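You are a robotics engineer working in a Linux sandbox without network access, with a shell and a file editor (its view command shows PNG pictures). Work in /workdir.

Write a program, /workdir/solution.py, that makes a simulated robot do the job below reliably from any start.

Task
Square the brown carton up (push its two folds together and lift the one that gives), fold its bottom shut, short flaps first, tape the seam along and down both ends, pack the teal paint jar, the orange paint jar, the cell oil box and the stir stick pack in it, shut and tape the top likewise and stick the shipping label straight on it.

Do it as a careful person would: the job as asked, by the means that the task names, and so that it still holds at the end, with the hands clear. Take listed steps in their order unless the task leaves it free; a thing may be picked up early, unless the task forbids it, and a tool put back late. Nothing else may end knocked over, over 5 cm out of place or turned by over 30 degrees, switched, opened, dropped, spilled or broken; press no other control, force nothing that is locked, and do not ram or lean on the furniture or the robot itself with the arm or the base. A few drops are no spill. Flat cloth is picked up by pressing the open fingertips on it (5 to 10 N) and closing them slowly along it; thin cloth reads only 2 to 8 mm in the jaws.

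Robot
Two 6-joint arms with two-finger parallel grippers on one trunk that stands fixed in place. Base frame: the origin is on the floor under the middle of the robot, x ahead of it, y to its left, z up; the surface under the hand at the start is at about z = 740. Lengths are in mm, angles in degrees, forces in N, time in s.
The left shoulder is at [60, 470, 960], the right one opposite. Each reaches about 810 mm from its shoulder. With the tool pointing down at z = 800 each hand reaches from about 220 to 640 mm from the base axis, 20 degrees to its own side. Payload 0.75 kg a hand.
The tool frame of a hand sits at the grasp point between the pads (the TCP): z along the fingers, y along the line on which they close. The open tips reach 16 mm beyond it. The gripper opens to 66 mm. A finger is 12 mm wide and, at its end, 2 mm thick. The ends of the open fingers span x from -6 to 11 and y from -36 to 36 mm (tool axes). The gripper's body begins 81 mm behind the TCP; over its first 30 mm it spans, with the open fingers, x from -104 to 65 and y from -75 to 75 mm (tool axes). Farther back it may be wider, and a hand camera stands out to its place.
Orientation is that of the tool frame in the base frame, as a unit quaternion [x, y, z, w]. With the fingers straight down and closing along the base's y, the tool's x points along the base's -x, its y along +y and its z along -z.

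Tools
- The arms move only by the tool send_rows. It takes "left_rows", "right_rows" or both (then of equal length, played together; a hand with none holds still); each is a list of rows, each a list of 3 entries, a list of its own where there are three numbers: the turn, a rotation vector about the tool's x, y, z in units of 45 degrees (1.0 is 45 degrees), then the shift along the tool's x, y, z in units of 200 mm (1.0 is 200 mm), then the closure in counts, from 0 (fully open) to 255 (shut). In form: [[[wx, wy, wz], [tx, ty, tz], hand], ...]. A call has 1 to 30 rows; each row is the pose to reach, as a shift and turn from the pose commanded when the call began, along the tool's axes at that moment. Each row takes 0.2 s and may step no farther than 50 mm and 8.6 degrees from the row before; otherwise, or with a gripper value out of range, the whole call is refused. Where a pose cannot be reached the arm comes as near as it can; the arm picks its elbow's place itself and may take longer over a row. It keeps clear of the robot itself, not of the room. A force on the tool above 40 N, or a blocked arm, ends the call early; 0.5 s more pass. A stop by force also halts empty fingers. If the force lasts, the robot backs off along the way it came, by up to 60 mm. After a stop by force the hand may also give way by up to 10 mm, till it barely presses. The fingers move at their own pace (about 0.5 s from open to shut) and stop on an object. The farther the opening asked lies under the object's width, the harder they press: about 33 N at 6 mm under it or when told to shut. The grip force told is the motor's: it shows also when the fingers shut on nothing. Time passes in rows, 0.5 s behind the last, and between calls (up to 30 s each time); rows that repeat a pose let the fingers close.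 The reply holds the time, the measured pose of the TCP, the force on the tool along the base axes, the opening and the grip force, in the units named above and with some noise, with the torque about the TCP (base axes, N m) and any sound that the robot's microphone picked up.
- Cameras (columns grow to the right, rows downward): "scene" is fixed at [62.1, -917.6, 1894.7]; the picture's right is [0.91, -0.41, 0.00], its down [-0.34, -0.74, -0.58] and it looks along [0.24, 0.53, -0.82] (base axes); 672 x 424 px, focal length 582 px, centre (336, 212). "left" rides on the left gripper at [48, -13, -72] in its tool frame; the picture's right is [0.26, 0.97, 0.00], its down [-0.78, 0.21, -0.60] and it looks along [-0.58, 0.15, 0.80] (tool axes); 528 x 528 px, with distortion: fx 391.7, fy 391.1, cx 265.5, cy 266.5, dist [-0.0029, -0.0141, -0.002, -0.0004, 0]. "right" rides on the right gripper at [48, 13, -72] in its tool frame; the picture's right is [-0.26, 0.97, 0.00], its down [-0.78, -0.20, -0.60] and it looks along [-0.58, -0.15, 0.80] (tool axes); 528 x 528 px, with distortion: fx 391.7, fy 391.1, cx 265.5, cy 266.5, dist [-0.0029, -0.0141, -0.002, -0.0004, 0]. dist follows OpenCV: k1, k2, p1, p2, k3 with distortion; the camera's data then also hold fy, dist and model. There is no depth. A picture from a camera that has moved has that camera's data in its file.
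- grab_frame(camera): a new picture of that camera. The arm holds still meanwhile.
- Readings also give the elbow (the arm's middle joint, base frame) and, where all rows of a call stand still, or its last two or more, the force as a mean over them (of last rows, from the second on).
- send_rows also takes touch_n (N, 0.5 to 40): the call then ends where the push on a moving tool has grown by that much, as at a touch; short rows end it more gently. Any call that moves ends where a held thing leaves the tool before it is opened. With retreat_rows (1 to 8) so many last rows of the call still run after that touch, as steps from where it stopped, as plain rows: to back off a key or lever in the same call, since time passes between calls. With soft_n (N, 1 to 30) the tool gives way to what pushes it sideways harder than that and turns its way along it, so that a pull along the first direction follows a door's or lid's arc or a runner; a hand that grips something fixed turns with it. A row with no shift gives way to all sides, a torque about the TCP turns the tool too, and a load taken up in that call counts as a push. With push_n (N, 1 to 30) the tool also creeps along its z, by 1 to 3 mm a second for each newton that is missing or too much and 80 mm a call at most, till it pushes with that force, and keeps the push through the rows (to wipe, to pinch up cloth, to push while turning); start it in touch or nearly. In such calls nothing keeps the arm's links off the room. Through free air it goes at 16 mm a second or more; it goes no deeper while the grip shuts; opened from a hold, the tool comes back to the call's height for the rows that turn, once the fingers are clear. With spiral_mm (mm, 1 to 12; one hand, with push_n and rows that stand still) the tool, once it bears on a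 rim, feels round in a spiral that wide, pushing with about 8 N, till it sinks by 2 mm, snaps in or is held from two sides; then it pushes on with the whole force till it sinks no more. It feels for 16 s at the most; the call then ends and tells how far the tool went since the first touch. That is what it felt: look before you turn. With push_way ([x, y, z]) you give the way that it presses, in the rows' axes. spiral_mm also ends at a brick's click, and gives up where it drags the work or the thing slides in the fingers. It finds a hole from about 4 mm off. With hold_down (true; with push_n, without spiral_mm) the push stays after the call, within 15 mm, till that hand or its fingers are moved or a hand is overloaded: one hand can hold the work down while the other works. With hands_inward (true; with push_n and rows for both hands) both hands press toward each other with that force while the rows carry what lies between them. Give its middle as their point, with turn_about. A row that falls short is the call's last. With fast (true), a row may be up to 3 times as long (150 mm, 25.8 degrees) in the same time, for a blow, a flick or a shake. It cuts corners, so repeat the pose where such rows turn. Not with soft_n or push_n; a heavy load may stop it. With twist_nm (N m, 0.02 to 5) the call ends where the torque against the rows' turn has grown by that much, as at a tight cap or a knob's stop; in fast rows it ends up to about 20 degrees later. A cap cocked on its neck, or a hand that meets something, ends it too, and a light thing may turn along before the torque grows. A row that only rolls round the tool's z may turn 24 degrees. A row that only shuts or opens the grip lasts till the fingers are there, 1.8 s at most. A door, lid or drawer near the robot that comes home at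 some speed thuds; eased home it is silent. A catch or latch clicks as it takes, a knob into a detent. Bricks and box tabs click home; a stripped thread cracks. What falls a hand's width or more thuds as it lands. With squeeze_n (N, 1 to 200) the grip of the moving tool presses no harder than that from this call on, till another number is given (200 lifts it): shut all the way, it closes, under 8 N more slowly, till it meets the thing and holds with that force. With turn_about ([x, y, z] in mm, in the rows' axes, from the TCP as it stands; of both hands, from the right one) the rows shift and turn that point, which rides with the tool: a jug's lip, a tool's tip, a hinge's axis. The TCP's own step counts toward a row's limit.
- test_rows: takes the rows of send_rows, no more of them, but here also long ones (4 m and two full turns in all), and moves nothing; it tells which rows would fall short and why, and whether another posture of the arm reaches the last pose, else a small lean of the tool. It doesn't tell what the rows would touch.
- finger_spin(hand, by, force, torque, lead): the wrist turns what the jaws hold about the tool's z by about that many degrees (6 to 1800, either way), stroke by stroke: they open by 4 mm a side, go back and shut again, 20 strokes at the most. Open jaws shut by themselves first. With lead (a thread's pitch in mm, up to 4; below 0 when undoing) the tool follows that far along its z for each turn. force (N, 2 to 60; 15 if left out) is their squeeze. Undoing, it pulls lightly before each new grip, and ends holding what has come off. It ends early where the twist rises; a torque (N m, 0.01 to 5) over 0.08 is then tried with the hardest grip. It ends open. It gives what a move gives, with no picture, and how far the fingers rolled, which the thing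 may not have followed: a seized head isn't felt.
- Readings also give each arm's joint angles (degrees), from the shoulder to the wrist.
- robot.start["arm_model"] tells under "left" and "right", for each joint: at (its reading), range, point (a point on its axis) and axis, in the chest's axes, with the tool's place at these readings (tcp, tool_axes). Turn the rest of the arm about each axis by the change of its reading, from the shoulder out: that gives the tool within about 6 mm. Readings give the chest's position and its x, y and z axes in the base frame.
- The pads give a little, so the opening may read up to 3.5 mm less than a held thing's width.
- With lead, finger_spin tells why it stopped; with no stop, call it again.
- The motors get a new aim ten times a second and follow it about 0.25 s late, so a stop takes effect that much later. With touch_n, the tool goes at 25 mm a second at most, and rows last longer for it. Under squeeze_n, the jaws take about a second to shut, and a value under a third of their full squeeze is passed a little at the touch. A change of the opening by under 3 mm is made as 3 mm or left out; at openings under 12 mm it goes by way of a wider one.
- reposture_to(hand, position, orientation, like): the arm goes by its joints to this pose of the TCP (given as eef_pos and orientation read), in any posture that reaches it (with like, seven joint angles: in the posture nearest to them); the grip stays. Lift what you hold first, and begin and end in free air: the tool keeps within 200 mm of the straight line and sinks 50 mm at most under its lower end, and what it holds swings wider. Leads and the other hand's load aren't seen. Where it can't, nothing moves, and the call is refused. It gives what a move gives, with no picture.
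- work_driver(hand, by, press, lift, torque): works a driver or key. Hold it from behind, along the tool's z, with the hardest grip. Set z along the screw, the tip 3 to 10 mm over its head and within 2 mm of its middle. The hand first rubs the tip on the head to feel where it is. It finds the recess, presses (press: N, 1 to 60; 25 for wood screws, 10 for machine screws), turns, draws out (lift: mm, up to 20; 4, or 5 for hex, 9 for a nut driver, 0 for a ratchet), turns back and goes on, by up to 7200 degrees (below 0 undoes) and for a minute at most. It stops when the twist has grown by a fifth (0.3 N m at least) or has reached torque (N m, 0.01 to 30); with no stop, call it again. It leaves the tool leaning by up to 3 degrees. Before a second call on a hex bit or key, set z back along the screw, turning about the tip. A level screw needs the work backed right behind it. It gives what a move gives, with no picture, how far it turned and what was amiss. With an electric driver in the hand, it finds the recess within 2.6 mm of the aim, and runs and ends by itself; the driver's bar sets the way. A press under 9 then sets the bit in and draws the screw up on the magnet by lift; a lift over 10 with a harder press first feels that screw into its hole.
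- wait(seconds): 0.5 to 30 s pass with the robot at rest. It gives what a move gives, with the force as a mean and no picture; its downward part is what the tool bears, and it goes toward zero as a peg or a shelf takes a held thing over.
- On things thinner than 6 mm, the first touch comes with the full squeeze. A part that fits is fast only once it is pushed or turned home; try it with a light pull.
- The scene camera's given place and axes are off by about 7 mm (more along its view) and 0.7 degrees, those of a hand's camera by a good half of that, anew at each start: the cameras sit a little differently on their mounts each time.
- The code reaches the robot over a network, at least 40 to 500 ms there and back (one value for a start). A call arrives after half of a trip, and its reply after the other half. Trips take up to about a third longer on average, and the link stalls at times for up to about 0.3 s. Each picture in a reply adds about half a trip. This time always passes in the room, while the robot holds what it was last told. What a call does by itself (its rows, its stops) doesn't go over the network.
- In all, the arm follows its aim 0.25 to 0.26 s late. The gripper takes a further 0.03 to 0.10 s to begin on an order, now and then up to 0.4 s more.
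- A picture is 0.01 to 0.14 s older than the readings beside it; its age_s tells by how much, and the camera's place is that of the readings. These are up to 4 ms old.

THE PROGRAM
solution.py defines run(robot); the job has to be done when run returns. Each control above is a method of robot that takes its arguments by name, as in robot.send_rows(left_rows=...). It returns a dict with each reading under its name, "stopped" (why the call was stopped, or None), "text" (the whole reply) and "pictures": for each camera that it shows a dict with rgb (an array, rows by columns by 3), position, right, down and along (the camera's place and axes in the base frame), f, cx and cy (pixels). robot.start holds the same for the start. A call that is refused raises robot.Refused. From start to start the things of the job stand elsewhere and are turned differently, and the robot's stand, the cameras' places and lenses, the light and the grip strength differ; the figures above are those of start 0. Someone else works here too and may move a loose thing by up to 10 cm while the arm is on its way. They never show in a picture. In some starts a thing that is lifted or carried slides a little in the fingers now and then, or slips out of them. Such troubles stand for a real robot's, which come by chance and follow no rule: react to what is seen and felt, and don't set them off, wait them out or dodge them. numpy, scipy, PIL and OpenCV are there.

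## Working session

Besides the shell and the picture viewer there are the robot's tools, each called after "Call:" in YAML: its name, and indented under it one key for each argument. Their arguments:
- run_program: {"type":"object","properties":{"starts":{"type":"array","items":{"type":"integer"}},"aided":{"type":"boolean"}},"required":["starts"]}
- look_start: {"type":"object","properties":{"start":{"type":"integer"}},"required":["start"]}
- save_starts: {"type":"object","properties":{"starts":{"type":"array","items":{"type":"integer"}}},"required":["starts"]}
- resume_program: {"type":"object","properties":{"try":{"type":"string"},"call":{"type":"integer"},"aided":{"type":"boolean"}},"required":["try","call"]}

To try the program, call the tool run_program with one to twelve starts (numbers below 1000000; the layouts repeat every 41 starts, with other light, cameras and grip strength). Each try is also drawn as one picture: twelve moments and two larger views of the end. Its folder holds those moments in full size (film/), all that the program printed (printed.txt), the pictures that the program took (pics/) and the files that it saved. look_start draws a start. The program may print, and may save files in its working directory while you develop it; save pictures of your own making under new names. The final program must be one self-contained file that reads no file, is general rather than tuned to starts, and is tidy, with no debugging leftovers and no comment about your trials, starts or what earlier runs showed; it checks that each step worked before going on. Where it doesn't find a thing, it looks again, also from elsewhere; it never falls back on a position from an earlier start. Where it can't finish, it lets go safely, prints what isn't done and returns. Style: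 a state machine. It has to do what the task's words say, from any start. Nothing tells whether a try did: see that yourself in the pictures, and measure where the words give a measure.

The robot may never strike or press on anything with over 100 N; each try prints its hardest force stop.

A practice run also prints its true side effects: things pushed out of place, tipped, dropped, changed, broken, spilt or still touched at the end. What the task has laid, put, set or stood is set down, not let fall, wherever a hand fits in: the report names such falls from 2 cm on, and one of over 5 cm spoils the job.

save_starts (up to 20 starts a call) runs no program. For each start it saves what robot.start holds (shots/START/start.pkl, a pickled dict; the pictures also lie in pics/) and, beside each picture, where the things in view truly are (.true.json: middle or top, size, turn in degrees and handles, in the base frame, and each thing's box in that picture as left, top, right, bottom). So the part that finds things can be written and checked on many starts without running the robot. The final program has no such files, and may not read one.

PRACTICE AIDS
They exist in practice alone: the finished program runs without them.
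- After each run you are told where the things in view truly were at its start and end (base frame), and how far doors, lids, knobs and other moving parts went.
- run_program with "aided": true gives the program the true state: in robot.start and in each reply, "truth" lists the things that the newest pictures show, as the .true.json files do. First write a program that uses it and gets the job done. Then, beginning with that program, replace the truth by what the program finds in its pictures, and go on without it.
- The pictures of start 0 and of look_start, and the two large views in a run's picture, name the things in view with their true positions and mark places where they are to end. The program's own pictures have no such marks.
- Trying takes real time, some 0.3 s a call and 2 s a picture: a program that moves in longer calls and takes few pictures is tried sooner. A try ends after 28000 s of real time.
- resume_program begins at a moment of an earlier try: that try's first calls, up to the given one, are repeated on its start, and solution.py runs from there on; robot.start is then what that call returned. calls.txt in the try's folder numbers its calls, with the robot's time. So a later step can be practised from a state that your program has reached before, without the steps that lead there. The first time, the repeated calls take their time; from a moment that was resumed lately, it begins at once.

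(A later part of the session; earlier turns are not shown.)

```bash
cd /workdir && cat src/00_head.py src/10_arm.py src/20_rig.py src/25_route.py
```

```text
"""Erect, fill, tape and label a carton with two soft arms.

Lengths are in mm, angles in degrees, forces in N, all in the base frame.
"""
from collections import Counter, namedtuple
from contextlib import suppress
from functools import lru_cache, partial
from itertools import product

import cv2
import numpy as np
from scipy import sparse
from scipy.spatial.transform import Rotation

TABLE = 740.0


class Trouble(Exception):
    """A step did not work out."""


def require(ok, otherwise):
    if not ok:
        raise Trouble(otherwise)


# ---------------------------------------------------------------- geometry

def vec(*values):
    return np.array(values, float)


UP = vec(0, 0, 1)
norm = np.linalg.norm


def unit(v):
    return np.asarray(v, float) / norm(v)


def sin(angle):
    return np.sin(np.radians(angle))


def cos(angle):
    return np.cos(np.radians(angle))


def wrap(angle, period=360):
    return (angle + period / 2) % period - period / 2


def heading(angle):
    return vec(cos(angle), sin(angle), 0)


def azimuth(v):
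    return np.degrees(np.arctan2(v[1], v[0]))


def rot_x(a):
    return np.array([[1, 0, 0], [0, cos(a), -sin(a)], [0, sin(a), cos(a)]])


def rot_y(a):
    return np.array([[cos(a), 0, sin(a)], [0, 1, 0], [-sin(a), 0, cos(a)]])


def rot_z(a):
    return np.array([[cos(a), -sin(a), 0], [sin(a), cos(a), 0], [0, 0, 1]])


def turn(rotation_vector):
    return Rotation.from_rotvec(rotation_vector, degrees=True).as_matrix()


def rotvec(matrix):
    return Rotation.from_matrix(matrix).as_rotvec(degrees=True)


def aim(az, dip, roll=0):
    """Tool axes for fingers that point toward az and dip below the level.

    At roll 0 the jaws close level and the camera hangs below the fingers.
    """
    return rot_z(az) @ rot_y(dip - 90) @ np.diag([-1., 1, -1]) @ rot_z(roll)


class Pose(namedtuple("Pose", "p R")):
    """A place p and axes R."""

    def at(self, local):
        return self.p + np.asarray(local, float) @ self.R.T

    def local(self, point):
        return (point - self.p) @ self.R

    def shifted(self, shift):
        return Pose(self.p + shift, self.R)

    def raised(self, height):
        return self.shifted(UP * height)

    def backed(self, distance):
        return self.shifted(-distance * self.R[:, 2])

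    def turned(self, rotation, pivot):
        return Pose(pivot + rotation @ (self.p - pivot), rotation @ self.R)

    def then(self, other):
        return Pose(self.at(other.p), self.R @ other.R)

    def inverse(self):
        return Pose(-self.p @ self.R, self.R.T)

    def apart(self, other):
        return norm(other.p - self.p), norm(rotvec(self.R.T @ other.R))

    def toward(self, other, share):
        return Pose(self.p + share * (other.p - self.p),
                    self.R @ turn(share * rotvec(self.R.T @ other.R)))


class Block(namedtuple("Block", "pose half")):
    """A cuboid, by its middle and its half sizes."""

    def clearance(self, points):
        return (np.abs(self.pose.local(points)) - self.half).max(-1).min()


def tips_at(point, axes):
    """The tool pose that has the middle of the fingertips at a point."""
    return Pose(point - 16 * axes[:, 2], axes)


# ---------------------------------------------------------------- the arms

OPEN, SHUT = 0, 255
JOINT_LOW = vec(-172, -100, 5, -172, -102, -172)
JOINT_HIGH = vec(172, 68, 175, 172, 123, 172)
COMPLIANCE = vec(.8, .127, .155, .88, .38, 2.9)     # degrees per N m of load
OWN_SAG = vec(0, .18, .08, .6, .4, .2)              # per N m of own weight
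FRICTION = vec(.08, .33, .36, .17, .18, .2)         # degrees of dead band
GEAR_FRICTION = vec(0, .06, .02, 0, 0, 0)           # more per N m
UPPER_ARM, FOREARM, HAND, CRANK = 305.94, 300.0, 199.9, 11.31
TOOL_AXES = aim(0, 0)
PLATFORM = Block(Pose(np.zeros(3), np.eye(3)), vec(195, 999, 833))  # robot's stand


def closure(gap):
    """The gripper value for an opening in mm."""
    return int(np.clip(255 * (1 - gap / 66), OPEN, SHUT))


class Arm:
    """One arm. Its joint angles and poses are true ones: read plus offset."""

    def __init__(self, name):
        self.name = name
        self.side = 1 if name == "right" else -1
        self.shoulder = vec(60, -470 * self.side, 960)
        self.offset = np.zeros(6)
        self.mount_error = np.zeros(6)
        self.bias = np.zeros(6)         # lead learnt from the last errors
        self.push = np.zeros(3)         # force that the hand is to exert
        self.lean = np.zeros(6)         # the way each joint last turned
        self.grip = OPEN
        self.sent = None                # the command that rows start from
        self.goal = None                # joint angles aimed at
        self.obstacles = [PLATFORM]
        self.carry()

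    def carry(self, weight=0.0, centre=(0, 0, 0), outline=()):
        """Note what is held; its centre and outline are in the tool's axes."""
        self.load, self.held = (weight, centre), list(outline)
        self.pusher = np.zeros(3)       # the point that exerts the push

    def read(self, reply):
        name = self.name
        raw = np.delete(reply[name + "_joint angles"], 2)
        self.told = Pose(vec(*reply[name + "_eef_pos"]), Rotation.from_quat(
            reply[name + "_orientation"]).as_matrix())
        self.q = self.nearby(raw, self.told) + self.offset
        self.pose = self.forward(self.q)
        self.force = vec(*reply[name + "_ft_force"])
        self.gap = reply[name + "_finger_gap"]

    def nearby(self, q, pose):
        """Joint angles next to q that put the tool at the pose."""
        here, jacobian = self.forward(q), self.jacobian(q)
        miss = np.r_[np.degrees(pose.p - here.p) / 1000,
                     rotvec(pose.R @ here.R.T)]
        return q + np.linalg.solve(
            jacobian.T @ jacobian + 1e-3 * np.eye(6), jacobian.T @ miss)

    def links(self, q):
        """The joints' axes, a point on each, and the tool's pose."""
        waist = rot_z(self.side * q[0])
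        elbow = self.shoulder + waist @ rot_y(q[1]) @ vec(60, 0, 300)
        forearm = waist @ rot_y(q[1] + q[2] - 90)
        wrist = elbow + FOREARM * forearm[:, 0]
        rolled = forearm @ rot_x(self.side * q[3])
        hand = rolled @ rot_y(q[4]) @ rot_x(self.side * q[5])
        axes = np.array([self.side * UP, waist[:, 1], waist[:, 1],
                         self.side * forearm[:, 0], rolled[:, 1],
                         self.side * hand[:, 0]])
        points = np.array([self.shoulder] * 2 + [elbow] + [wrist] * 3)
        return axes, points, Pose(wrist + HAND * hand[:, 0], hand @ TOOL_AXES)

    def forward(self, q):
        return self.links(q)[2]

    def jacobian(self, q, point=None):
        """Shift (m) of a point on the tool and its turn, per joint radian."""
        axes, points, tool = self.links(q)
        lever = ((tool.p if point is None else point) - points) / 1000
        return np.c_[np.cross(axes, lever), axes].T

    def postures(self, pose):
        """The joint angles, with the wrist either way, that reach a pose."""
        wrist = pose.p - HAND * pose.R[:, 2] - self.shoulder
        c = (wrist @ wrist - UPPER_ARM ** 2 - FOREARM ** 2) / (
            2 * UPPER_ARM * FOREARM)
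        if abs(c) > 1:
            return []
        bend = np.degrees(np.arccos(c))
        rise = (azimuth([norm(wrist[:2]), wrist[2]])
                + azimuth([UPPER_ARM + FOREARM * c, FOREARM * sin(bend)]))
        m = (rot_z(azimuth(wrist)) @ rot_y(bend - rise)).T @ pose.R \
            @ TOOL_AXES.T
        pitch = np.degrees(np.arccos(np.clip(m[0, 0], -1, 1)))
        found = [vec(self.side * azimuth(wrist), 90 - CRANK - rise,
                     bend + CRANK,
                     self.side * azimuth([-s * m[2, 0], s * m[1, 0]]),
                     s * pitch,
                     self.side * azimuth([s * m[0, 2], s * m[0, 1]]))
                 for s in (1, -1)]
        return [q for q in found if self.margin(q) >= 0]

    def margin(self, q):
        """How far the nearest joint is from its limit."""
        raw = q - self.offset
        return min((raw - JOINT_LOW).min(), (JOINT_HIGH - raw).min())

    def follow(self, q, poses):
        """Joint angles along the poses, going on from q; None if it jumps."""
        path = []
        for pose in poses:
            options = self.postures(pose)
            if not options:
                return None
            best = min(options, key=lambda x: np.abs(x - q).sum())
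            if np.abs(best - q).max() > (50 if abs(q[4]) > 8 else 100):
                return None
            path.append(best)
            q = best
        return path

    def command(self, q):
        """The pose to ask for so that the arm rests at q and pushes so."""
        axes, points, tool = self.links(q)
        elbow, wrist = points[2:4]

        def torque(weight, centre):
            return np.cross(centre - points, -weight * UP / 1000).dot(
                axes.T).diagonal()

        upper = torque(7.8, (self.shoulder + 3 * elbow) / 4)
        lower = torque(7.2, .4 * elbow + .6 * wrist)
        own = (upper * (np.arange(6) < 2) + lower * (np.arange(6) < 3)
               + torque(7, tool.at((-8, 0, -113))))
        held = torque(self.load[0], tool.at(self.load[1]))
        friction = FRICTION + GEAR_FRICTION * np.abs(own + held)
        pushing = self.push @ self.jacobian(q, tool.at(self.pusher))[:3]
        return self.forward(
            q - self.offset + self.bias + friction * self.lean - OWN_SAG * own
            + COMPLIANCE * (pushing - held))

    def give_up(self):
        """Aim at where the arm is, with no lead."""
        self.bias, self.lean = np.zeros((2, 6))
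        self.goal, self.push = self.q, np.zeros(3)
        self.sent = self.command(self.q)

    @property
    def target(self):
        return self.forward(self.goal)

    @property
    def tips(self):
        return self.pose.at((0, 0, 16))

    @property
    def lag(self):
        """How far the fingertips are from their aim."""
        return norm(self.tips - self.target.at((0, 0, 16)))


def spread(waypoints, mm, deg):
    """Poses in small steps along lists of waypoints that are run together."""
    rows = []
    for i in range(max(map(len, waypoints)) - 1):
        legs = [(w[min(i, len(w) - 1)], w[min(i + 1, len(w) - 1)])
                for w in waypoints]
        length = max(np.max(np.divide(a.apart(b), (mm, deg))) for a, b in legs)
        steps = max(1, int(np.ceil(length - 1e-6)))
        rows += [[a.toward(b, k / steps) for a, b in legs]
                 for k in range(1, steps + 1)]
    return [list(path) for path in zip(*rows)]


def eased(start, path):
    """The joint path with shorter steps at both of its ends."""
    before = path[-2] if len(path) > 1 else start
    first = [start + .4 * (path[0] - start)] if len(path) > 1 else []
    last = [before + share * (path[-1] - before) for share in (.55, .85, 1)]
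    return first + path[:-1] + last


# ---------------------------------------------------------------- moving

class Stopped(Trouble):
    """A move was ended early."""


class Rig:
    """Both arms, driven to true poses."""

    def __init__(self, robot):
        self.robot = robot
        self.left, self.right = self.arms = Arm("left"), Arm("right")
        self.scene_error = np.zeros(6)
        self.greys = {}
        self.heard = []
        self.take(robot.start)
        for arm in self.arms:
            arm.sent, arm.goal = arm.told, arm.q
            arm.mount = arm.told.inverse().then(
                camera_pose(robot.start["pictures"][arm.name]))

    def take(self, reply):
        self.reply = reply
        self.heard.append(str(reply.get("heard") or ""))
        for arm in self.arms:
            arm.read(reply)
        return reply

    def call(self, control, **arguments):
        try:
            return self.take(getattr(self.robot, control)(**arguments))
        except self.robot.Refused as refusal:
            raise Stopped(refusal) from None

    def wait(self):
        self.call("wait", seconds=.5)

    def anchor(self, arm):
        """Command the present pose absolutely, so that rows start from it."""
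        arm.give_up()
        try:
            self.call("reposture_to", hand=arm.name, position=arm.sent.p.tolist(),
                      orientation=Rotation.from_matrix(arm.sent.R).as_quat().tolist(),
                      like=np.insert(arm.goal - arm.offset, 2, 0).tolist())
        except Stopped:
            arm.sent = arm.told

    def play(self, paths, push=None, relax=False, **options):
        """Run joint paths of equal length, {arm: [angles]}, together.

        push, {arm: force}, is built up on the way; relax lets former pushes
        and the learnt lead die away.
        """
        commands = []
        for arm, path in paths.items():
            poses, bias, before = [arm.sent], arm.bias, arm.push
            after = (push or {}).get(arm, before * (not relax))
            for k, q in enumerate(path, 1):
                share = k / len(path)
                arm.lean = np.clip(arm.lean + (q - arm.goal) / .1, -1, 1)
                arm.bias = bias * (1 - share * relax)
                arm.push = before + share * (after - before)
                arm.goal = q
                poses.append(arm.command(q))
            commands.append(poses)
        commands = spread(commands, 48, 8.3)
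        for first in range(0, len(commands[0]), 30):
            rows = {}
            for arm, poses in zip(paths, commands):
                poses = poses[first:first + 30]
                steps = [arm.sent.inverse().then(pose) for pose in poses]
                rows[arm.name + "_rows"] = [
                    [(rotvec(s.R) / 45).tolist(), (s.p / 200).tolist(),
                     arm.grip] for s in steps]
                arm.sent = poses[-1]
            reply = self.call("send_rows", **rows, **options)
            if reply["stopped"] or "out of reach" in reply["text"]:
                for arm in self.arms:
                    self.anchor(arm)
                raise Stopped(reply["stopped"] or "a pose was out of reach")

    def plan(self, left, right, mm, deg):
        """Joint paths along straight lines through the waypoints."""
        ways = {arm: [arm.target] + ([way] if isinstance(way, Pose) else way)
                for arm, way in zip(self.arms, (left, right)) if way}
        paths = {}
        for arm, poses in zip(ways, spread(list(ways.values()), mm, deg)):
            start = arm.follow(arm.q, [arm.target])
            arm.goal = start[0] if start else arm.goal
            paths[arm] = arm.follow(arm.goal, poses)
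            if paths[arm] is None:
                raise Trouble(f"the {arm.name} arm cannot follow its path")
        joints = np.hstack([[arm.goal] + path for arm, path in paths.items()])
        joints = np.vstack([
            np.linspace(a, b, 2 + int(np.abs(b - a).max() / (1.5 * deg)))[1:]
            for a, b in zip(joints, joints[1:])])
        return dict(zip(paths, map(list, np.hsplit(joints, len(paths)))))

    def move(self, left=None, right=None, mm=30, deg=7, relax=True, **options):
        """Go through a pose or a list of poses with either arm or both."""
        paths = self.plan(left, right, mm, deg)
        self.play({arm: eased(arm.goal, path) for arm, path in paths.items()},
                  relax=relax, **options)

    def go(self, arm, way, **options):
        self.move(**{arm.name: way}, **options)

    def learn(self, arm, gain, keep_push=False):
        """Add a share of the joints' errors to the lead. With keep_push, what
        would change the force of the push is left out."""
        error = arm.goal - arm.q
        if np.abs(error[[3, 5]]).max() > 12:
            wrong = arm.pose.inverse().then(arm.target)
            error = arm.nearby(arm.q, arm.pose.then(wrong)) - arm.q
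        if keep_push and arm.push.any():
            load = arm.push @ arm.jacobian(arm.q, arm.pose.at(arm.pusher))[:3]
            give = COMPLIANCE * load
            error = error - give * (load @ error) / (load @ give)
        overshot = error * arm.lean < -.12
        arm.lean = np.where(np.abs(error) > .12, np.sign(error), arm.lean)
        arm.bias = arm.bias + gain * error * np.where(overshot, .5, 1)

    def settle(self, *arms, within=1.8, tries=1, gain=.9):
        """Close in on the poses aimed at."""
        for _ in range(tries):
            off = [arm for arm in arms if arm.lag > within]
            if not off:
                return
            for arm in off:
                self.learn(arm, gain)
            self.play({arm: [arm.goal] * 2 for arm in off})

    def reach(self, arm, way, **options):
        self.go(arm, way, **options)
        self.settle(arm)

    def track(self, left=None, right=None, gain=.7, limit=26, mm=20, push=None):
        """Follow poses one by one against loads; False if they are too great."""
        ways = {arm: way for arm, way in zip(self.arms, (left, right)) if way}
        for i in range(max(map(len, ways.values()))):
            step = [way and way[min(i, len(way) - 1)] for way in (left, right)]
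            self.play(self.plan(*step, mm, 6), push)
            if any(norm(arm.force) > limit or arm.lag > 25 for arm in ways):
                return False
            for arm in ways:
                self.learn(arm, gain)
        return True

    def grip(self, arm, value, **options):
        """Move the fingers, and wait until they are there or stand still."""
        arm.grip = value
        for _ in range(3):
            before = arm.gap
            self.play({arm: [arm.goal] * 3}, **options)
            if abs(closure(arm.gap) - value) < 14 or abs(arm.gap - before) < 1.5:
                return

    def swing(self, left=None, right=None):
        """Go to postures by the joints."""
        goals = {arm: q for arm, q in zip(self.arms, (left, right))
                 if q is not None}
        steps = 1 + int(max(np.abs((q - arm.goal) / (4, 4, 4, 6, 6, 7)).max()
                            for arm, q in goals.items()))
        self.play({arm: eased(arm.goal, [
            arm.goal + (q - arm.goal) * k / steps for k in range(1, steps + 1)])
            for arm, q in goals.items()}, relax=True)
        for arm, q in goals.items():
            if arm.pose.apart(arm.target)[0] > 20:
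                self.anchor(arm)
                self.play({arm: eased(arm.goal, [q])})

    def look(self, arm=None):
        """A picture from an arm's camera, or from the scene camera."""
        name = arm.name if arm else "scene"
        view = View(self.robot.grab_frame(camera=name)["pictures"][name], arm)
        view.correct(self.scene_error if arm is None
                     else np.r_[arm.offset, arm.mount_error])
        view.grey = self.greys.get(arm)
        return view


# ---------------------------------------------------------------- routes

HAND_POINTS = np.array(
    [(x, y, z) for x, half, depths in (
        (-22, 75, (-81, -111)), (22, 75, (-81, -111)), (65, 28, (-81, -111)),
        (-104, 25, (-81, -130)), (-63, 25, (-81, -130)),
        (-32, 42, (-140, -220)), (32, 42, (-140, -220)), (0, 36, (16,)))
     for y in (-half, half) for z in depths], float)
BODY_POINTS = HAND_POINTS[HAND_POINTS[:, 2] < 0]


def headroom(arm, q, heaps):
    """How far the hand and what it holds stay above the platform, the things
    on the table, the leaflet behind them, and heaps (centre, radius)."""
    points = arm.forward(q).at(np.vstack([HAND_POINTS, *arm.held]))
    floor = np.maximum(TABLE + np.where(points[:, 0] < 215, 97, 80),
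                       TABLE + 2 * (points[:, 0] - 610))
    for centre, radius in heaps:
        outside = np.maximum(0, norm((points - centre)[:, :2], axis=1) - radius)
        floor = np.maximum(floor, centre[2] - 3 * outside)
    return (points[:, 2] - floor).min()


def branches(arm, poses):
    """(margin, first posture) for the ways to run through the poses."""
    dense = spread([[poses[0]] + list(poses)], 25, 6)[0]
    swept = np.vstack([pose.at(BODY_POINTS) for pose in dense])
    room = min(block.clearance(swept) for block in arm.obstacles)
    found = []
    for q in arm.postures(poses[0]):
        path = arm.follow(q, dense)
        if path and room > 0:
            found.append((min(min(arm.margin(x), abs(x[4]) + 3,
                                  x[2] - CRANK - 5, room) for x in path), q))
    return found


def ease(arm, *options):
    """The margin with which an arm can run through the best list of poses."""
    return max([margin for poses in options
                for margin, _ in branches(arm, poses)], default=-1)


def choose(arm, options, enough=15):
    """The list of poses, and its first posture, that suits the arm best."""
    rated = [(min(margin, enough) - .02 * np.abs(q - arm.goal).sum() - .3 * i,
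              i, q) for i, poses in enumerate(options)
             for margin, q in branches(arm, poses)]
    if not rated:
        raise Trouble(f"out of the {arm.name} arm's reach")
    _, i, q = max(rated, key=lambda entry: entry[0])
    return options[i], q


def route(arm, goal, heaps):
    """Postures by which the arm swings to the goal and keeps its headroom."""
    def lifted(q, by):
        return q + vec(0, -.55, -.3, 0, 0, 0) * by

    need = min(10, headroom(arm, arm.goal, heaps) - 8,
               headroom(arm, goal, heaps) - 8)
    middle = (arm.goal + goal) / 2
    ways = [[]] + [[lifted(middle, by)] for by in (10, 20, 35)] + [
        [lifted(arm.goal, by), lifted(goal, by)] for by in (10, 20, 35, 50)]
    for way in ways:
        stops = [arm.goal] + way + [goal]
        if all(headroom(arm, q, heaps) >= need and arm.margin(q) >= 0
               for a, b in zip(stops, stops[1:])
               for q in np.linspace(a, b, 12)):
            return stops[1:]
    raise Trouble(f"no free way for the {arm.name} arm")
```

```bash
cd /workdir && cat src/30_calib.py src/40_vision.py src/50_model.py
```

```text
# ---------------------------------------------------------------- cameras

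def camera_pose(picture):
    u, _, v = np.linalg.svd(np.c_[picture["right"], picture["down"],
                                  picture["along"]])
    return Pose(vec(*picture["position"]), u @ v)


class View:
    """A picture with its camera's pose (x right, y down, z along)."""

    def __init__(self, picture, arm):
        self.arm = arm
        self.lens = np.array([[picture["f"], 0, picture["cx"]],
                              [0, picture.get("fy", picture["f"]),
                               picture["cy"]], [0, 0, 1]])
        self.rgb = cv2.undistort(
            np.ascontiguousarray(picture["rgb"], np.uint8), self.lens,
            np.array(picture.get("dist", np.zeros(5)), float))
        self.grey = None                # how this camera shows the table
        self.pose = self.mount = camera_pose(picture)
        if arm:
            self.mount = arm.mount
            self.raw = arm.nearby(arm.q - arm.offset,
                                  self.pose.then(arm.mount.inverse()))

    def correct(self, errors):
        """Set the pose for the joints' offsets and the mount's errors."""
        shift, tilt = errors[-6:-3], errors[-3:]
        self.pose = self.mount.then(Pose(shift, turn(tilt)))
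        if self.arm:
            self.q = self.raw + errors[:6]
            self.tool = self.arm.forward(self.q)
            self.pose = self.tool.then(self.pose)

    def twists(self):
        """The camera's shift (mm) and turn (rad) per unit of each error."""
        by_mount = np.kron(np.diag([1, np.radians(1)]), self.pose.R)
        if not self.arm:
            return by_mount
        by_joint = self.arm.jacobian(self.q, self.pose.p) * np.radians(
            np.repeat([1000, 1], 3))[:, None]
        return np.c_[by_joint, by_mount]

    def flat(self, pixels):
        """Picture coordinates at unit depth."""
        return (np.array(pixels) - self.lens[:2, 2]) / self.lens.diagonal()[:2]

    def rays(self, flat):
        rays = np.c_[flat, np.ones(len(flat))] @ self.pose.R.T
        return rays / norm(rays, axis=1, keepdims=True)

    def pixels(self, points):
        local = self.pose.local(points) @ self.lens.T
        return np.where(local[..., 2:] > 10,
                        local[..., :2] / np.maximum(local[..., 2:], 10), -1e4)


def features(view):
    """Distinct spots of a picture, apart from the fingers."""
    mask = np.full(view.rgb.shape[:2], 255, np.uint8)
    if view.arm:
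        for finger in ([(0, 220), (170, 135), (185, 200), (15, 528), (0, 528)],
                       [(360, 195), (415, 185), (528, 255), (528, 528),
                        (425, 528)]):
            cv2.fillPoly(mask, [np.array(finger)], 0)
        mask = np.ascontiguousarray(mask[:, ::-view.arm.side])
    spots, looks = cv2.SIFT_create(1000, contrastThreshold=.02).detectAndCompute(
        cv2.cvtColor(view.rgb, cv2.COLOR_RGB2GRAY), mask)
    if len(spots) < 8:
        return np.zeros((0, 2)), np.zeros((0, 128), np.float32)
    return (view.flat([spot.pt for spot in spots]),
            np.sqrt(looks / looks.sum(1, keepdims=True)))


def matches(a, b, spots_a, spots_b, slack):
    """Index pairs of the spots that two views share."""
    (flat_a, looks_a), (flat_b, looks_b) = spots_a, spots_b
    if min(len(flat_a), len(flat_b)) < 8:
        return []
    likeness = looks_a @ looks_b.T
    second, best = np.partition(likeness, -2, axis=1)[:, -2:].T
    mate = likeness.argmax(1)
    across = np.cross(unit(b.pose.p - a.pose.p), a.rays(flat_a))
    off_plane = (across * b.rays(flat_b[mate])).sum(1) / norm(across, axis=1)
    i = np.flatnonzero((1 - best < .6 * (1 - second)) & (best > .9)
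                       & (likeness.argmax(0)[mate] == np.arange(len(mate)))
                       & (np.abs(off_plane) < sin(slack)))
    if len(i) < 7:
        return []
    pairs = flat_a[i], flat_b[mate[i]]
    fits = [(cv2.findHomography(*pairs, cv2.RANSAC, .0065)[1], 6)]
    if len(i) >= 12:
        fits.append((cv2.findEssentialMat(*pairs, np.eye(3), cv2.RANSAC, .99,
                                          .0026)[1], 12))
    keep = np.zeros(len(i), bool)
    for inliers, least in fits:
        if inliers is not None and inliers.sum() >= least:
            keep |= inliers.ravel() > 0
    return zip(i[keep], mate[i[keep]])


def sightings(views):
    """Arrays of view, point and picture place for points seen thrice."""
    spots = [features(view) for view in views]
    first = np.cumsum([0] + [len(flat) for flat, _ in spots])
    links = np.array([(first[a] + i, first[b] + j)
                      for a in range(len(views)) for b in range(a)
                      for i, j in matches(views[a], views[b], spots[a],
                                          spots[b], 9)]).reshape(-1, 2)
    _, point = sparse.csgraph.connected_components(sparse.coo_matrix(
        (np.ones(len(links)), links.T), (first[-1],) * 2), directed=False)
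    view = np.repeat(np.arange(len(views)), np.diff(first))
    _, which, repeats = np.unique(point * len(views) + view,
                                  return_inverse=True, return_counts=True)
    keep = repeats[which] == 1
    keep &= np.bincount(point, keep)[point] >= 3
    return (view[keep], np.unique(point[keep], return_inverse=True)[1],
            np.vstack([flat for flat, _ in spots])[keep])


def sum_by(index, values):
    total = np.zeros((index.max() + 1,) + values.shape[1:])
    np.add.at(total, index, values)
    return total


def adjust(views):
    """Bundle adjustment: joint offsets and mount errors of the left arm and
    the right arm, then the scene camera's errors; and their uncertainty."""
    arm_spread = [1.3, .4, .3, 2.5, 1.8, 1.8, 2, 2, 5, .4, .4, .4]
    prior = vec(*arm_spread, *arm_spread, 5, 5, 10, .6, .6, .6) ** -2
    parts = [slice(24, 30) if not view.arm else
             slice(0, 12) if view.arm.side < 0 else slice(12, 24)
             for view in views]
    seen_by, point, flat = sightings(views)
    if len(point) < 100:
        raise Trouble("too little to see for the calibration")
    errors, places = np.zeros(30), None
    for scale in (30, 30, 20, 12, 8, 5, 3, 2, 1.5, 1.2, 1, 1, 1, 1):
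        twists = np.zeros((len(views), 6, 30))
        for view, part, twist in zip(views, parts, twists):
            view.correct(errors[part])
            twist[:, part] = view.twists()
        eyes = np.array([view.pose.p for view in views])[seen_by]
        axes = np.array([view.pose.R for view in views])[seen_by]
        if places is None:
            rays = np.einsum("nij,nj->ni", axes, np.c_[flat, np.ones(len(flat))])
            rays /= norm(rays, axis=1, keepdims=True)
            across = np.eye(3) - rays[:, :, None] * rays[:, None]
            places = np.linalg.solve(
                sum_by(point, across) + 1e-7 * np.eye(3),
                sum_by(point, across @ eyes[:, :, None]))[:, :, 0]
        sight = places[point] - eyes
        local = np.einsum("nji,nj->ni", axes, sight)
        depth = np.maximum(local[:, 2:], 20)
        miss = (local[:, :2] / depth - flat) * 390
        root = (local[:, 2] > 20) * (
            1 + (norm(miss, axis=1) / scale) ** 2) ** -.75
        by_place = np.concatenate(
            [np.tile(np.eye(2), (len(flat), 1, 1)),
             -(local[:, :2] / depth)[:, :, None]], 2
        ) @ axes.transpose(0, 2, 1) * (390 * root / depth[:, 0])[:, None, None]
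        by_error = np.concatenate(
            [-by_place, np.cross(by_place, sight[:, None])], 2) @ twists[seen_by]
        both = np.concatenate([by_error, (miss * root[:, None])[:, :, None]], 2)
        mixed = sum_by(point, by_place.transpose(0, 2, 1) @ both)
        moved = np.linalg.solve(sum_by(
            point, by_place.transpose(0, 2, 1) @ by_place) + 1e-5 * np.eye(3),
            mixed)
        normal = (np.tensordot(both, both, ([0, 1], [0, 1]))
                  - np.tensordot(mixed, moved, ([0, 1], [0, 1])))
        covariance = np.linalg.inv(normal[:30, :30] + np.diag(prior))
        step = -covariance @ (normal[:30, 30] + prior * errors)
        errors = errors + step
        places = places - np.clip(moved @ np.r_[step, 1], -60, 60)
    return errors, np.sqrt(covariance.diagonal()), np.mean(root > .5), places


PARK = vec(0, -25, 105, 0, 75, 0)
SURVEY = {
    "left": [(40, 20, 75, -10, 75, -15), (30, 30, 70, 15, 70, -45),
             (60, 10, 80, -20, 75, -35), (65, 20, 65, 0, 95, -10),
             (75, 30, 75, -30, 75, -25), (55, 0, 95, 10, 85, 25),
             (55, -5, 110, -20, 60, 5), (40, 50, 50, 55, 70, 15),
             (60, 45, 45, -5, 85, 70), (60, 40, 35, -5, 90, -10),
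             (55, 30, 40, -10, 90, -80), (70, 30, 90, -85, 30, -145),
             (80, 5, 105, -70, 45, -135), (50, 10, 105, 85, 25, 35),
             (55, 25, 80, -25, 20, 150)],
    "right": [(20, -5, 130, 25, 25, 50), (35, -15, 115, 15, 65, -5),
              (45, 10, 100, -10, 60, -50), (5, 15, 85, 0, 80, -105),
              (-25, -10, 105, 0, 85, -110), (5, -40, 140, 15, 60, -85),
              (-5, -40, 160, 5, 25, -95), (50, -10, 140, 90, 15, 25),
              (15, -30, 145, 15, 20, 115), (55, 15, 100, -20, 60, 145),
              (40, 5, 95, -5, 70, 130), (60, 15, 75, 5, 70, 95),
              (35, 20, 80, -5, 40, 130), (35, 20, 70, -5, 85, 45),
              (80, -35, 150, -65, 60, -40)]}


def calibrate(rig):
    """Find the joints' offsets and the cameras' colour casts from pictures in
    many postures."""
    for arm in rig.arms:
        rig.anchor(arm)
    unparked = rig.look()
    rig.swing(PARK, PARK)
    views = [max(unparked, rig.look(), key=lambda view: table_shown(view).mean())]
    for arm in rig.arms:
        for posture in SURVEY[arm.name]:
            rig.swing(**{arm.name: vec(*posture)})
            views.append(rig.look(arm))
        rig.swing(**{arm.name: PARK})
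    errors, doubt, agreeing, places = adjust(views)
    require(agreeing > .5 and doubt[[0, 3, 4, 12, 15, 16]].max() < .25,
            "the calibration is not sure enough")
    rig.scene_error = errors[24:]
    for arm, own in zip(rig.arms, errors[:24].reshape(2, 12)):
        arm.goal = arm.goal + own[:6] - arm.offset
        arm.offset, arm.mount_error = own[:6], own[6:]
    rig.greys = {arm: table_colour([view for view in views if view.arm is arm])
                 for arm in (None, *rig.arms)}
    rig.wait()


# ---------------------------------------------------------------- seeing

# A colour is a hue, its tolerance, and the least saturation.
BROWN, TAPE, RED = (33, 14, .27), (32, 12, .58), (2, 12, .4)
TEAL, ORANGE = (204, 22, .38), (22, 11, .55)
PURPLE, YELLOW = (268, 30, .2), (53, 11, .35)
WHITE = None
OVEREXPOSED = 245

# parts(*values) gives the corners of convex parts, about the thing's middle on
# the table. It is found at x, y, yaw and these values, and looks the same when
# it is turned by its period. Its play is how far x, y and yaw may be off.
Shape = namedtuple("Shape", "name colour period parts play",
                   defaults=[(60, 60, 25)])
Fit = namedtuple("Fit", "quality values")


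def grid(height, step):
    """Points over the part of the table that matters."""
    x, y = np.mgrid[160:780:step, -900:500:step]
    return np.stack([x, y, np.full(x.shape, TABLE + height)], -1)


def sample(image, pixels, outside=0):
    where = np.clip(pixels, -9, 9999).astype(np.float32)
    return cv2.remap(image, where.reshape(len(where), -1, 2), None,
                     cv2.INTER_LINEAR, borderValue=outside
                     ).reshape(pixels.shape[:-1] + image.shape[2:])


def table_shown(view):
    """The colours that a picture has where the table is."""
    return sample(view.rgb, view.pixels(grid(0, 12)[12:39, 15:92])).reshape(-1, 3)


def table_colour(views):
    """The colour in which a camera shows the grey table."""
    colours = np.vstack([table_shown(view) for view in views]).astype(float)
    colours = colours[colours.min(1) > .5 * np.percentile(colours.min(1), 97)]
    blueness = colours[:, 2] / colours[:, 0]
    return np.median(colours[blueness >= np.percentile(blueness, 40)], axis=0)


@lru_cache(64)
def likeness(view, colour):
    """Where a picture has a colour, from 0 to 1, and where it is so dark that
    it may show the robot."""
    rgb = np.minimum(view.rgb / view.grey, OVEREXPOSED / view.grey.max())
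    hue, saturation, value = cv2.split(cv2.cvtColor(
        cv2.GaussianBlur(rgb.astype(np.float32), (0, 0), .9), cv2.COLOR_RGB2HSV))
    if colour is WHITE:
        like = np.clip(1.1 * value * (1 - saturation) - .55, 0, 1)
        return (cv2.morphologyEx(like, cv2.MORPH_CLOSE, np.ones((7, 7))),
                (value < .15).astype(np.float32))
    like = (np.clip(.5 + (colour[1] - np.abs(wrap(hue - colour[0]))) / 6, 0, 1)
            * np.clip(.5 + (saturation - colour[2]) / .18, 0, 1)
            * np.clip(value * saturation / .04 - 1.5, 0, 1))
    return like, ((value < .42) & (like < .5)).astype(np.float32)


def frame(values, height=0):
    """The axes of a thing at x, y and yaw, so high above the table."""
    return Pose(vec(*values[:2], TABLE + height), rot_z(values[2]))


def placed(shape, values):
    return list(map(frame(values).at, shape.parts(*values[3:])))


def outline(view, parts):
    """Points on the parts' common outline in a picture, each as weights of all
    their corners, and the outward normals there."""
    corners = view.pixels(np.vstack(parts))
    size = view.rgb.shape[1::-1]
    basis = np.eye(len(corners))
    weights, normals, hulls = [], [], []
    for own in np.split(np.arange(len(corners)),
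                        np.cumsum([len(part) for part in parts])[:-1]):
        ring = own[cv2.convexHull(corners[own].astype(np.float32),
                                  returnPoints=False).ravel()]
        sides = corners[np.roll(ring, -1)] - corners[ring]
        lengths = norm(sides, axis=1) + 1e-9
        outward = sides[:, ::-1] * (1, -1) / lengths[:, None]
        side, share = np.divmod(np.interp(
            np.arange(2, min(lengths.sum(), 6000), 5),
            np.r_[0, lengths.cumsum()], np.arange(len(ring) + 1)), 1)
        side = side.astype(int)
        weights.append(basis[ring[side]] * (1 - share[:, None])
                       + basis[np.roll(ring, -1)[side]] * share[:, None])
        normals.append(outward[side])
        hulls.append((outward, (outward * corners[ring]).sum(1)))
    weights, normals = np.vstack(weights), np.vstack(normals)
    beside = weights @ corners + 4 * normals
    keep = ((beside > 4) & (beside + 5 < size)).all(1) & (corners.min() > -1e4)
    for outward, offsets in hulls:
        keep &= (beside @ outward.T > offsets).any(1)
    return weights[keep], normals[keep]


def edges(view, shape, values, reach):
    """For the points of a shape's outline that are not hidden: how far out its
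    colour ends within reach (NaN if not), in mm; that distance's rates of
    change with the values; and the pixels per mm."""
    parts = placed(shape, values)
    weights, normals = outline(view, parts)
    if not len(weights):
        return np.zeros((0, len(values) + 2))
    points = weights @ np.vstack(parts)
    pixels = view.pixels(points)
    zoom = view.lens[0, 0] / view.pose.local(points)[:, 2]
    rates = np.transpose([
        ((view.pixels(weights @ np.vstack(placed(shape, values + step)))
          - pixels) * normals).sum(1) / zoom / .1
        for step in .1 * np.eye(len(values))])
    far = int(min(reach * zoom.max(), 90)) + 2
    like, dark = (sample(image, pixels[:, None] + normals[:, None]
                         * np.arange(-far - 4, far + 5)[:, None], outside)
                  for image, outside in zip(likeness(view, shape.colour), (0, 1)))
    fall = (like[:, 2:-6] - like[:, 6:-2]) * (dark[:, 8:] < .5)
    offsets = np.arange(-far, far + 1) / zoom[:, None]
    rated = fall * (fall > .3) * (1 - (offsets / (reach + 2 / zoom[:, None])) ** 2)
    near = np.abs(np.arange(2 * far + 1) - rated.argmax(1)[:, None]) <= 3
    mass = np.maximum(fall, 0) ** 2 * near + 1e-12
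    found = np.where(rated.max(1) > 0, (mass * offsets).sum(1) / mass.sum(1),
                     np.nan)
    return np.c_[found, rates, zoom][dark[:, [far, far + 8]].max(1) < .5]


def fit(shape, guess, views, reach=30, doubt=2.5):
    """Fit a shape's outline to pictures. The quality is the share of the
    outline that then lies on an edge; 0 if its place stays in more doubt."""
    values = np.array(guess, float)
    prior = vec(*shape.play, *[5] * (len(values) - 3)) ** -2
    for span in np.geomspace(reach, 3, 7):
        table = np.vstack([edges(view, shape, values, span) for view in views])
        seen = table[~np.isnan(table[:, 0])]
        found, rates, zoom = seen[:, 0], seen[:, 1:-1], seen[:, -1]
        step = np.zeros(len(values))
        for scale in (span, span / 2, span / 3):
            weight = .3 / (1 + zoom ** -2) / (
                1 + ((found - rates @ step) / scale) ** 2) ** 2
            normal = rates.T * weight @ rates + np.diag(prior)
            step = np.linalg.solve(normal, rates.T * weight @ found
                                   - prior * (values - guess))
        values += step
    sure = np.linalg.inv(normal).diagonal()[:2].max() < doubt ** 2
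    return Fit(sure * np.sum(np.abs(found - rates @ step) < 2 + 1 / zoom)
               / (len(table) + 8), values)


def best_of(fits):
    return max(fits, key=lambda found: found.quality)


def from_above(views, colour, places):
    """How much the pictures agree that places have a colour."""
    total, count = np.zeros((2,) + places.shape[:-1], np.float32)
    for view in views:
        like, dark = likeness(view, colour)
        pixels = view.pixels(places)
        total += sample(like, pixels)
        count += 1 - sample(dark, pixels, 1)
    return total / np.maximum(count, 1)


def search(shape, views, *values, near=None, step=4):
    """The best fit of a shape anywhere, or near a place."""
    height = np.vstack(shape.parts(*values))[:, 2].max()
    places = grid(height, step)
    plan = from_above(views, shape.colour, places)
    half = int(norm(np.vstack(shape.parts(*values))[:, :2], axis=1).max()
               / step) + 5
    yaws, scores = np.arange(0, shape.period, 8), []
    for yaw in yaws:
        mask = np.zeros((2 * half + 1,) * 2, np.float32)
        for part in placed(shape, (0, 0, yaw, *values)):
            cv2.fillConvexPoly(mask, cv2.convexHull(
                np.rint(part[:, 1::-1] / step + half).astype(np.int32)), 1)
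        rim = cv2.dilate(mask, np.ones((9, 9))) - mask
        scores.append(cv2.filter2D(plan, -1, mask / mask.sum() - rim / rim.sum(),
                                   borderType=cv2.BORDER_CONSTANT))
    if near is not None:
        scores = (np.array(scores) * (norm(places[..., :2] - near[:2], axis=-1) < 150)
                  - .2 * (abs(wrap(yaws - near[2], shape.period)) > 45)[:, None, None])
    best = np.max(scores, 0)
    fits = []
    for _ in range(5):
        cell = np.unravel_index(best.argmax(), best.shape)
        guess = *places[cell][:2], yaws[np.argmax(scores, 0)[cell]], *values
        if best[cell] > .15:
            found = fit(shape, guess, views, max(20, height / 5))
            fits.append((found.quality + best[cell], found))
        best[norm(places - places[cell], axis=-1) < 40] = 0
    return max(fits, key=lambda entry: entry[0], default=(0, Fit(0, None)))[1]



def table_edge(views):
    """The x at which the table begins: it is brighter than the floor."""
    places = grid(0, 3)[12:62, 100:350]
    light = np.max([sample((view.rgb / view.grey).max(2), view.pixels(places))
                    for view in views], 0)
    rise = np.median(light[3:] - light[:-3], axis=1)
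    return places[rise.argmax() + 2, 0, 0]


def slits(views, flat, along):
    """How dark a line across the flat carton's flaps is, so far along it."""
    s, w = np.meshgrid(along + np.arange(-8, 9), np.r_[-120:-60:4, 60:120:4])
    points = frame(flat, 10).at(np.stack([s, w, 0 * s], -1))
    light = np.array([sample(view.rgb[:, :, 0], view.pixels(points))
                      for view in views], float)
    beside = light[:, :, [0, -1]].min(2)
    return np.mean((beside > 60) * (beside - light.min(2)) / (beside + 1), 1).max()

# ---------------------------------------------------------------- the carton

LONG, SHORT, WALL, FLAP, CARD = 210.0, 150.0, 101.0, 75.0, 3.5
HALF_LONG, HALF_SHORT = LONG / 2 + CARD, SHORT / 2 + CARD
SEAM = 140          # the seam's azimuth in which the gun can run along it
STAND_Y = -220      # as far right as the left hand can work
RELAY = 208         # where, along the seam, goods pass from hand to hand
NEAR, FAR = RIGHT, LEFT = -1, 1


class Box:
    """The standing carton. s runs along its seam toward the robot's left, n
    across it away from the robot, and h up from the top of its shut flaps."""

    def __init__(self, x, y, seam, top):
        self.seam, self.top = seam, top
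        self.centre = vec(x, y, top)
        self.along, self.across = heading(seam), heading(seam - 90)
        self.block = Block(frame((x, y, seam)),
                           vec(HALF_LONG, HALF_SHORT, top - TABLE))

    def at(self, s, n, h):
        return self.centre + s * self.along + n * self.across + h * UP

    def aim(self, off_seam, dip, roll=0):
        return aim(self.seam + off_seam, dip, roll)

    def on_short(self, end, angle, radius, n=0.0):
        """A point just outside the short flap that is folded by an angle."""
        inward = radius * sin(angle) - 5 * cos(angle)
        return self.at(end * (LONG / 2 + 2 - inward), n,
                       radius * cos(angle) + 4 * sin(angle) - 5)

    def on_long(self, side, angle, radius, s=0.0):
        inward = radius * sin(angle) - 5 * cos(angle)
        return self.at(s, side * (SHORT / 2 + 2 - inward),
                       radius * cos(angle) + 2 * sin(angle) - 2)


ON_FLAPS, ON_BOTTOM = TABLE + 178.8, TABLE + 106.5      # heights of its top


# A good's size is its length, its width in the jaws and its height. The jaws
# take it so far ahead of its middle and bring it to a place in the carton (s, n,
# height over the table) that is out of the short flaps' way. facing and dip
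# tell how the hand fits in there.
Good = namedtuple("Good", "name colour size round ahead place facing dip")
GOODS = (
    Good("teal paint jar", TEAL, (54, 54, 42), True, 0, (-17, 42, 10), -90, 68),
    Good("orange paint jar", ORANGE, (54, 54, 42), True, 0, (-17, -26, 10), 90, 68),
    Good("cell oil box", PURPLE, (75, 40, 36), False, 0, (-8, -31, 50), 90, 68),
    Good("stir stick pack", YELLOW, (105, 40, 26), False, 30, (41, 41, 22), -90, 68))


def cuboid(length, width, low, high):
    return np.array(list(product((-length / 2, length / 2),
                                 (-width / 2, width / 2), (low, high))))


def drum(diameter, low, high):
    return np.array([diameter / 2 * heading(angle) + z * UP
                     for angle in range(0, 360, 15) for z in (low, high)])


def good_shape(good, foot):
    length, width, height = good.size
    parts = ([drum(50, 0, 31), drum(width, 31, height)] if good.round
             else [cuboid(length, width, 0, height)])
    return Shape(good.name, good.colour, 1 if good.round else 180,
                 lambda: [part + foot * UP for part in parts])


def lying_tube(skew):
    rise = SHORT * vec(cos(skew), 0, sin(skew))
    return [np.vstack([base, base + rise]) - (SHORT / 2, 0, 0)
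            for base in (cuboid(LONG + 3 + 4 * sin(skew), WALL, 0, 6),
                         cuboid(LONG - 5 + 12 * sin(skew), WALL + 2 * FLAP, 0, 6))]


def standing_tube(top, left, right):
    """The carton with its upper short flaps at two angles. Its values are its
    skew and the angles of the long flaps."""
    def flap(az, half, width, angle, hinge):
        plate = cuboid(CARD, width, 0, FLAP) @ rot_y(-angle).T
        return (plate + (half + CARD / 2, 0, top - TABLE - hinge)) @ rot_z(az).T

    def parts(skew, near, far):
        return [part + np.outer(part[:, 1], (sin(skew), cos(skew) - 1, 0))
                for part in (
                    cuboid(2 * HALF_LONG, 2 * HALF_SHORT, 1, top - TABLE - 5),
                    flap(90, SHORT / 2, LONG, near, 3),
                    flap(-90, SHORT / 2, LONG, far, 3),
                    flap(0, LONG / 2, SHORT - 4, left, 7),
                    flap(180, LONG / 2, SHORT - 4, right, 7))]

    return Shape("carton", BROWN, 180, parts)


ALL_UP, SHORTS_DOWN = (0, 0, 0, 0), (0, 0, 88, 88)
SPRUNG, ALL_DOWN = (45, 45, 88, 88), (88, 88, 90, 90)

FLAT_HALF = vec((LONG + SHORT) / 2, WALL / 2 + FLAP)
BOARD_TOP, FLAT_TOP, HANDLE_HEIGHT, LABEL_HEIGHT = 8, 12, 37, 75
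FLAT = Shape("flat carton", BROWN, 180, lambda: lying_tube(2))
LYING = Shape("opened carton", BROWN, 360, lying_tube)
BOARD = Shape("order board", BROWN, 180,
              lambda longer: [cuboid(195 + longer, 195 - longer, 0, BOARD_TOP)])
LABEL = Shape("label", WHITE, 180,
              lambda: [cuboid(114, 76, LABEL_HEIGHT - .5, LABEL_HEIGHT)])
STUCK = Shape("label on the carton", WHITE, 180,
              lambda: [cuboid(114, 76, 106, 106.5)])
GUN = Shape("tape gun", RED, 360, lambda: [cuboid(128, 18, 23, 51) + (3, 0, 0),
                                           drum(72, 62, 63) + (126, 27, 0)])
```

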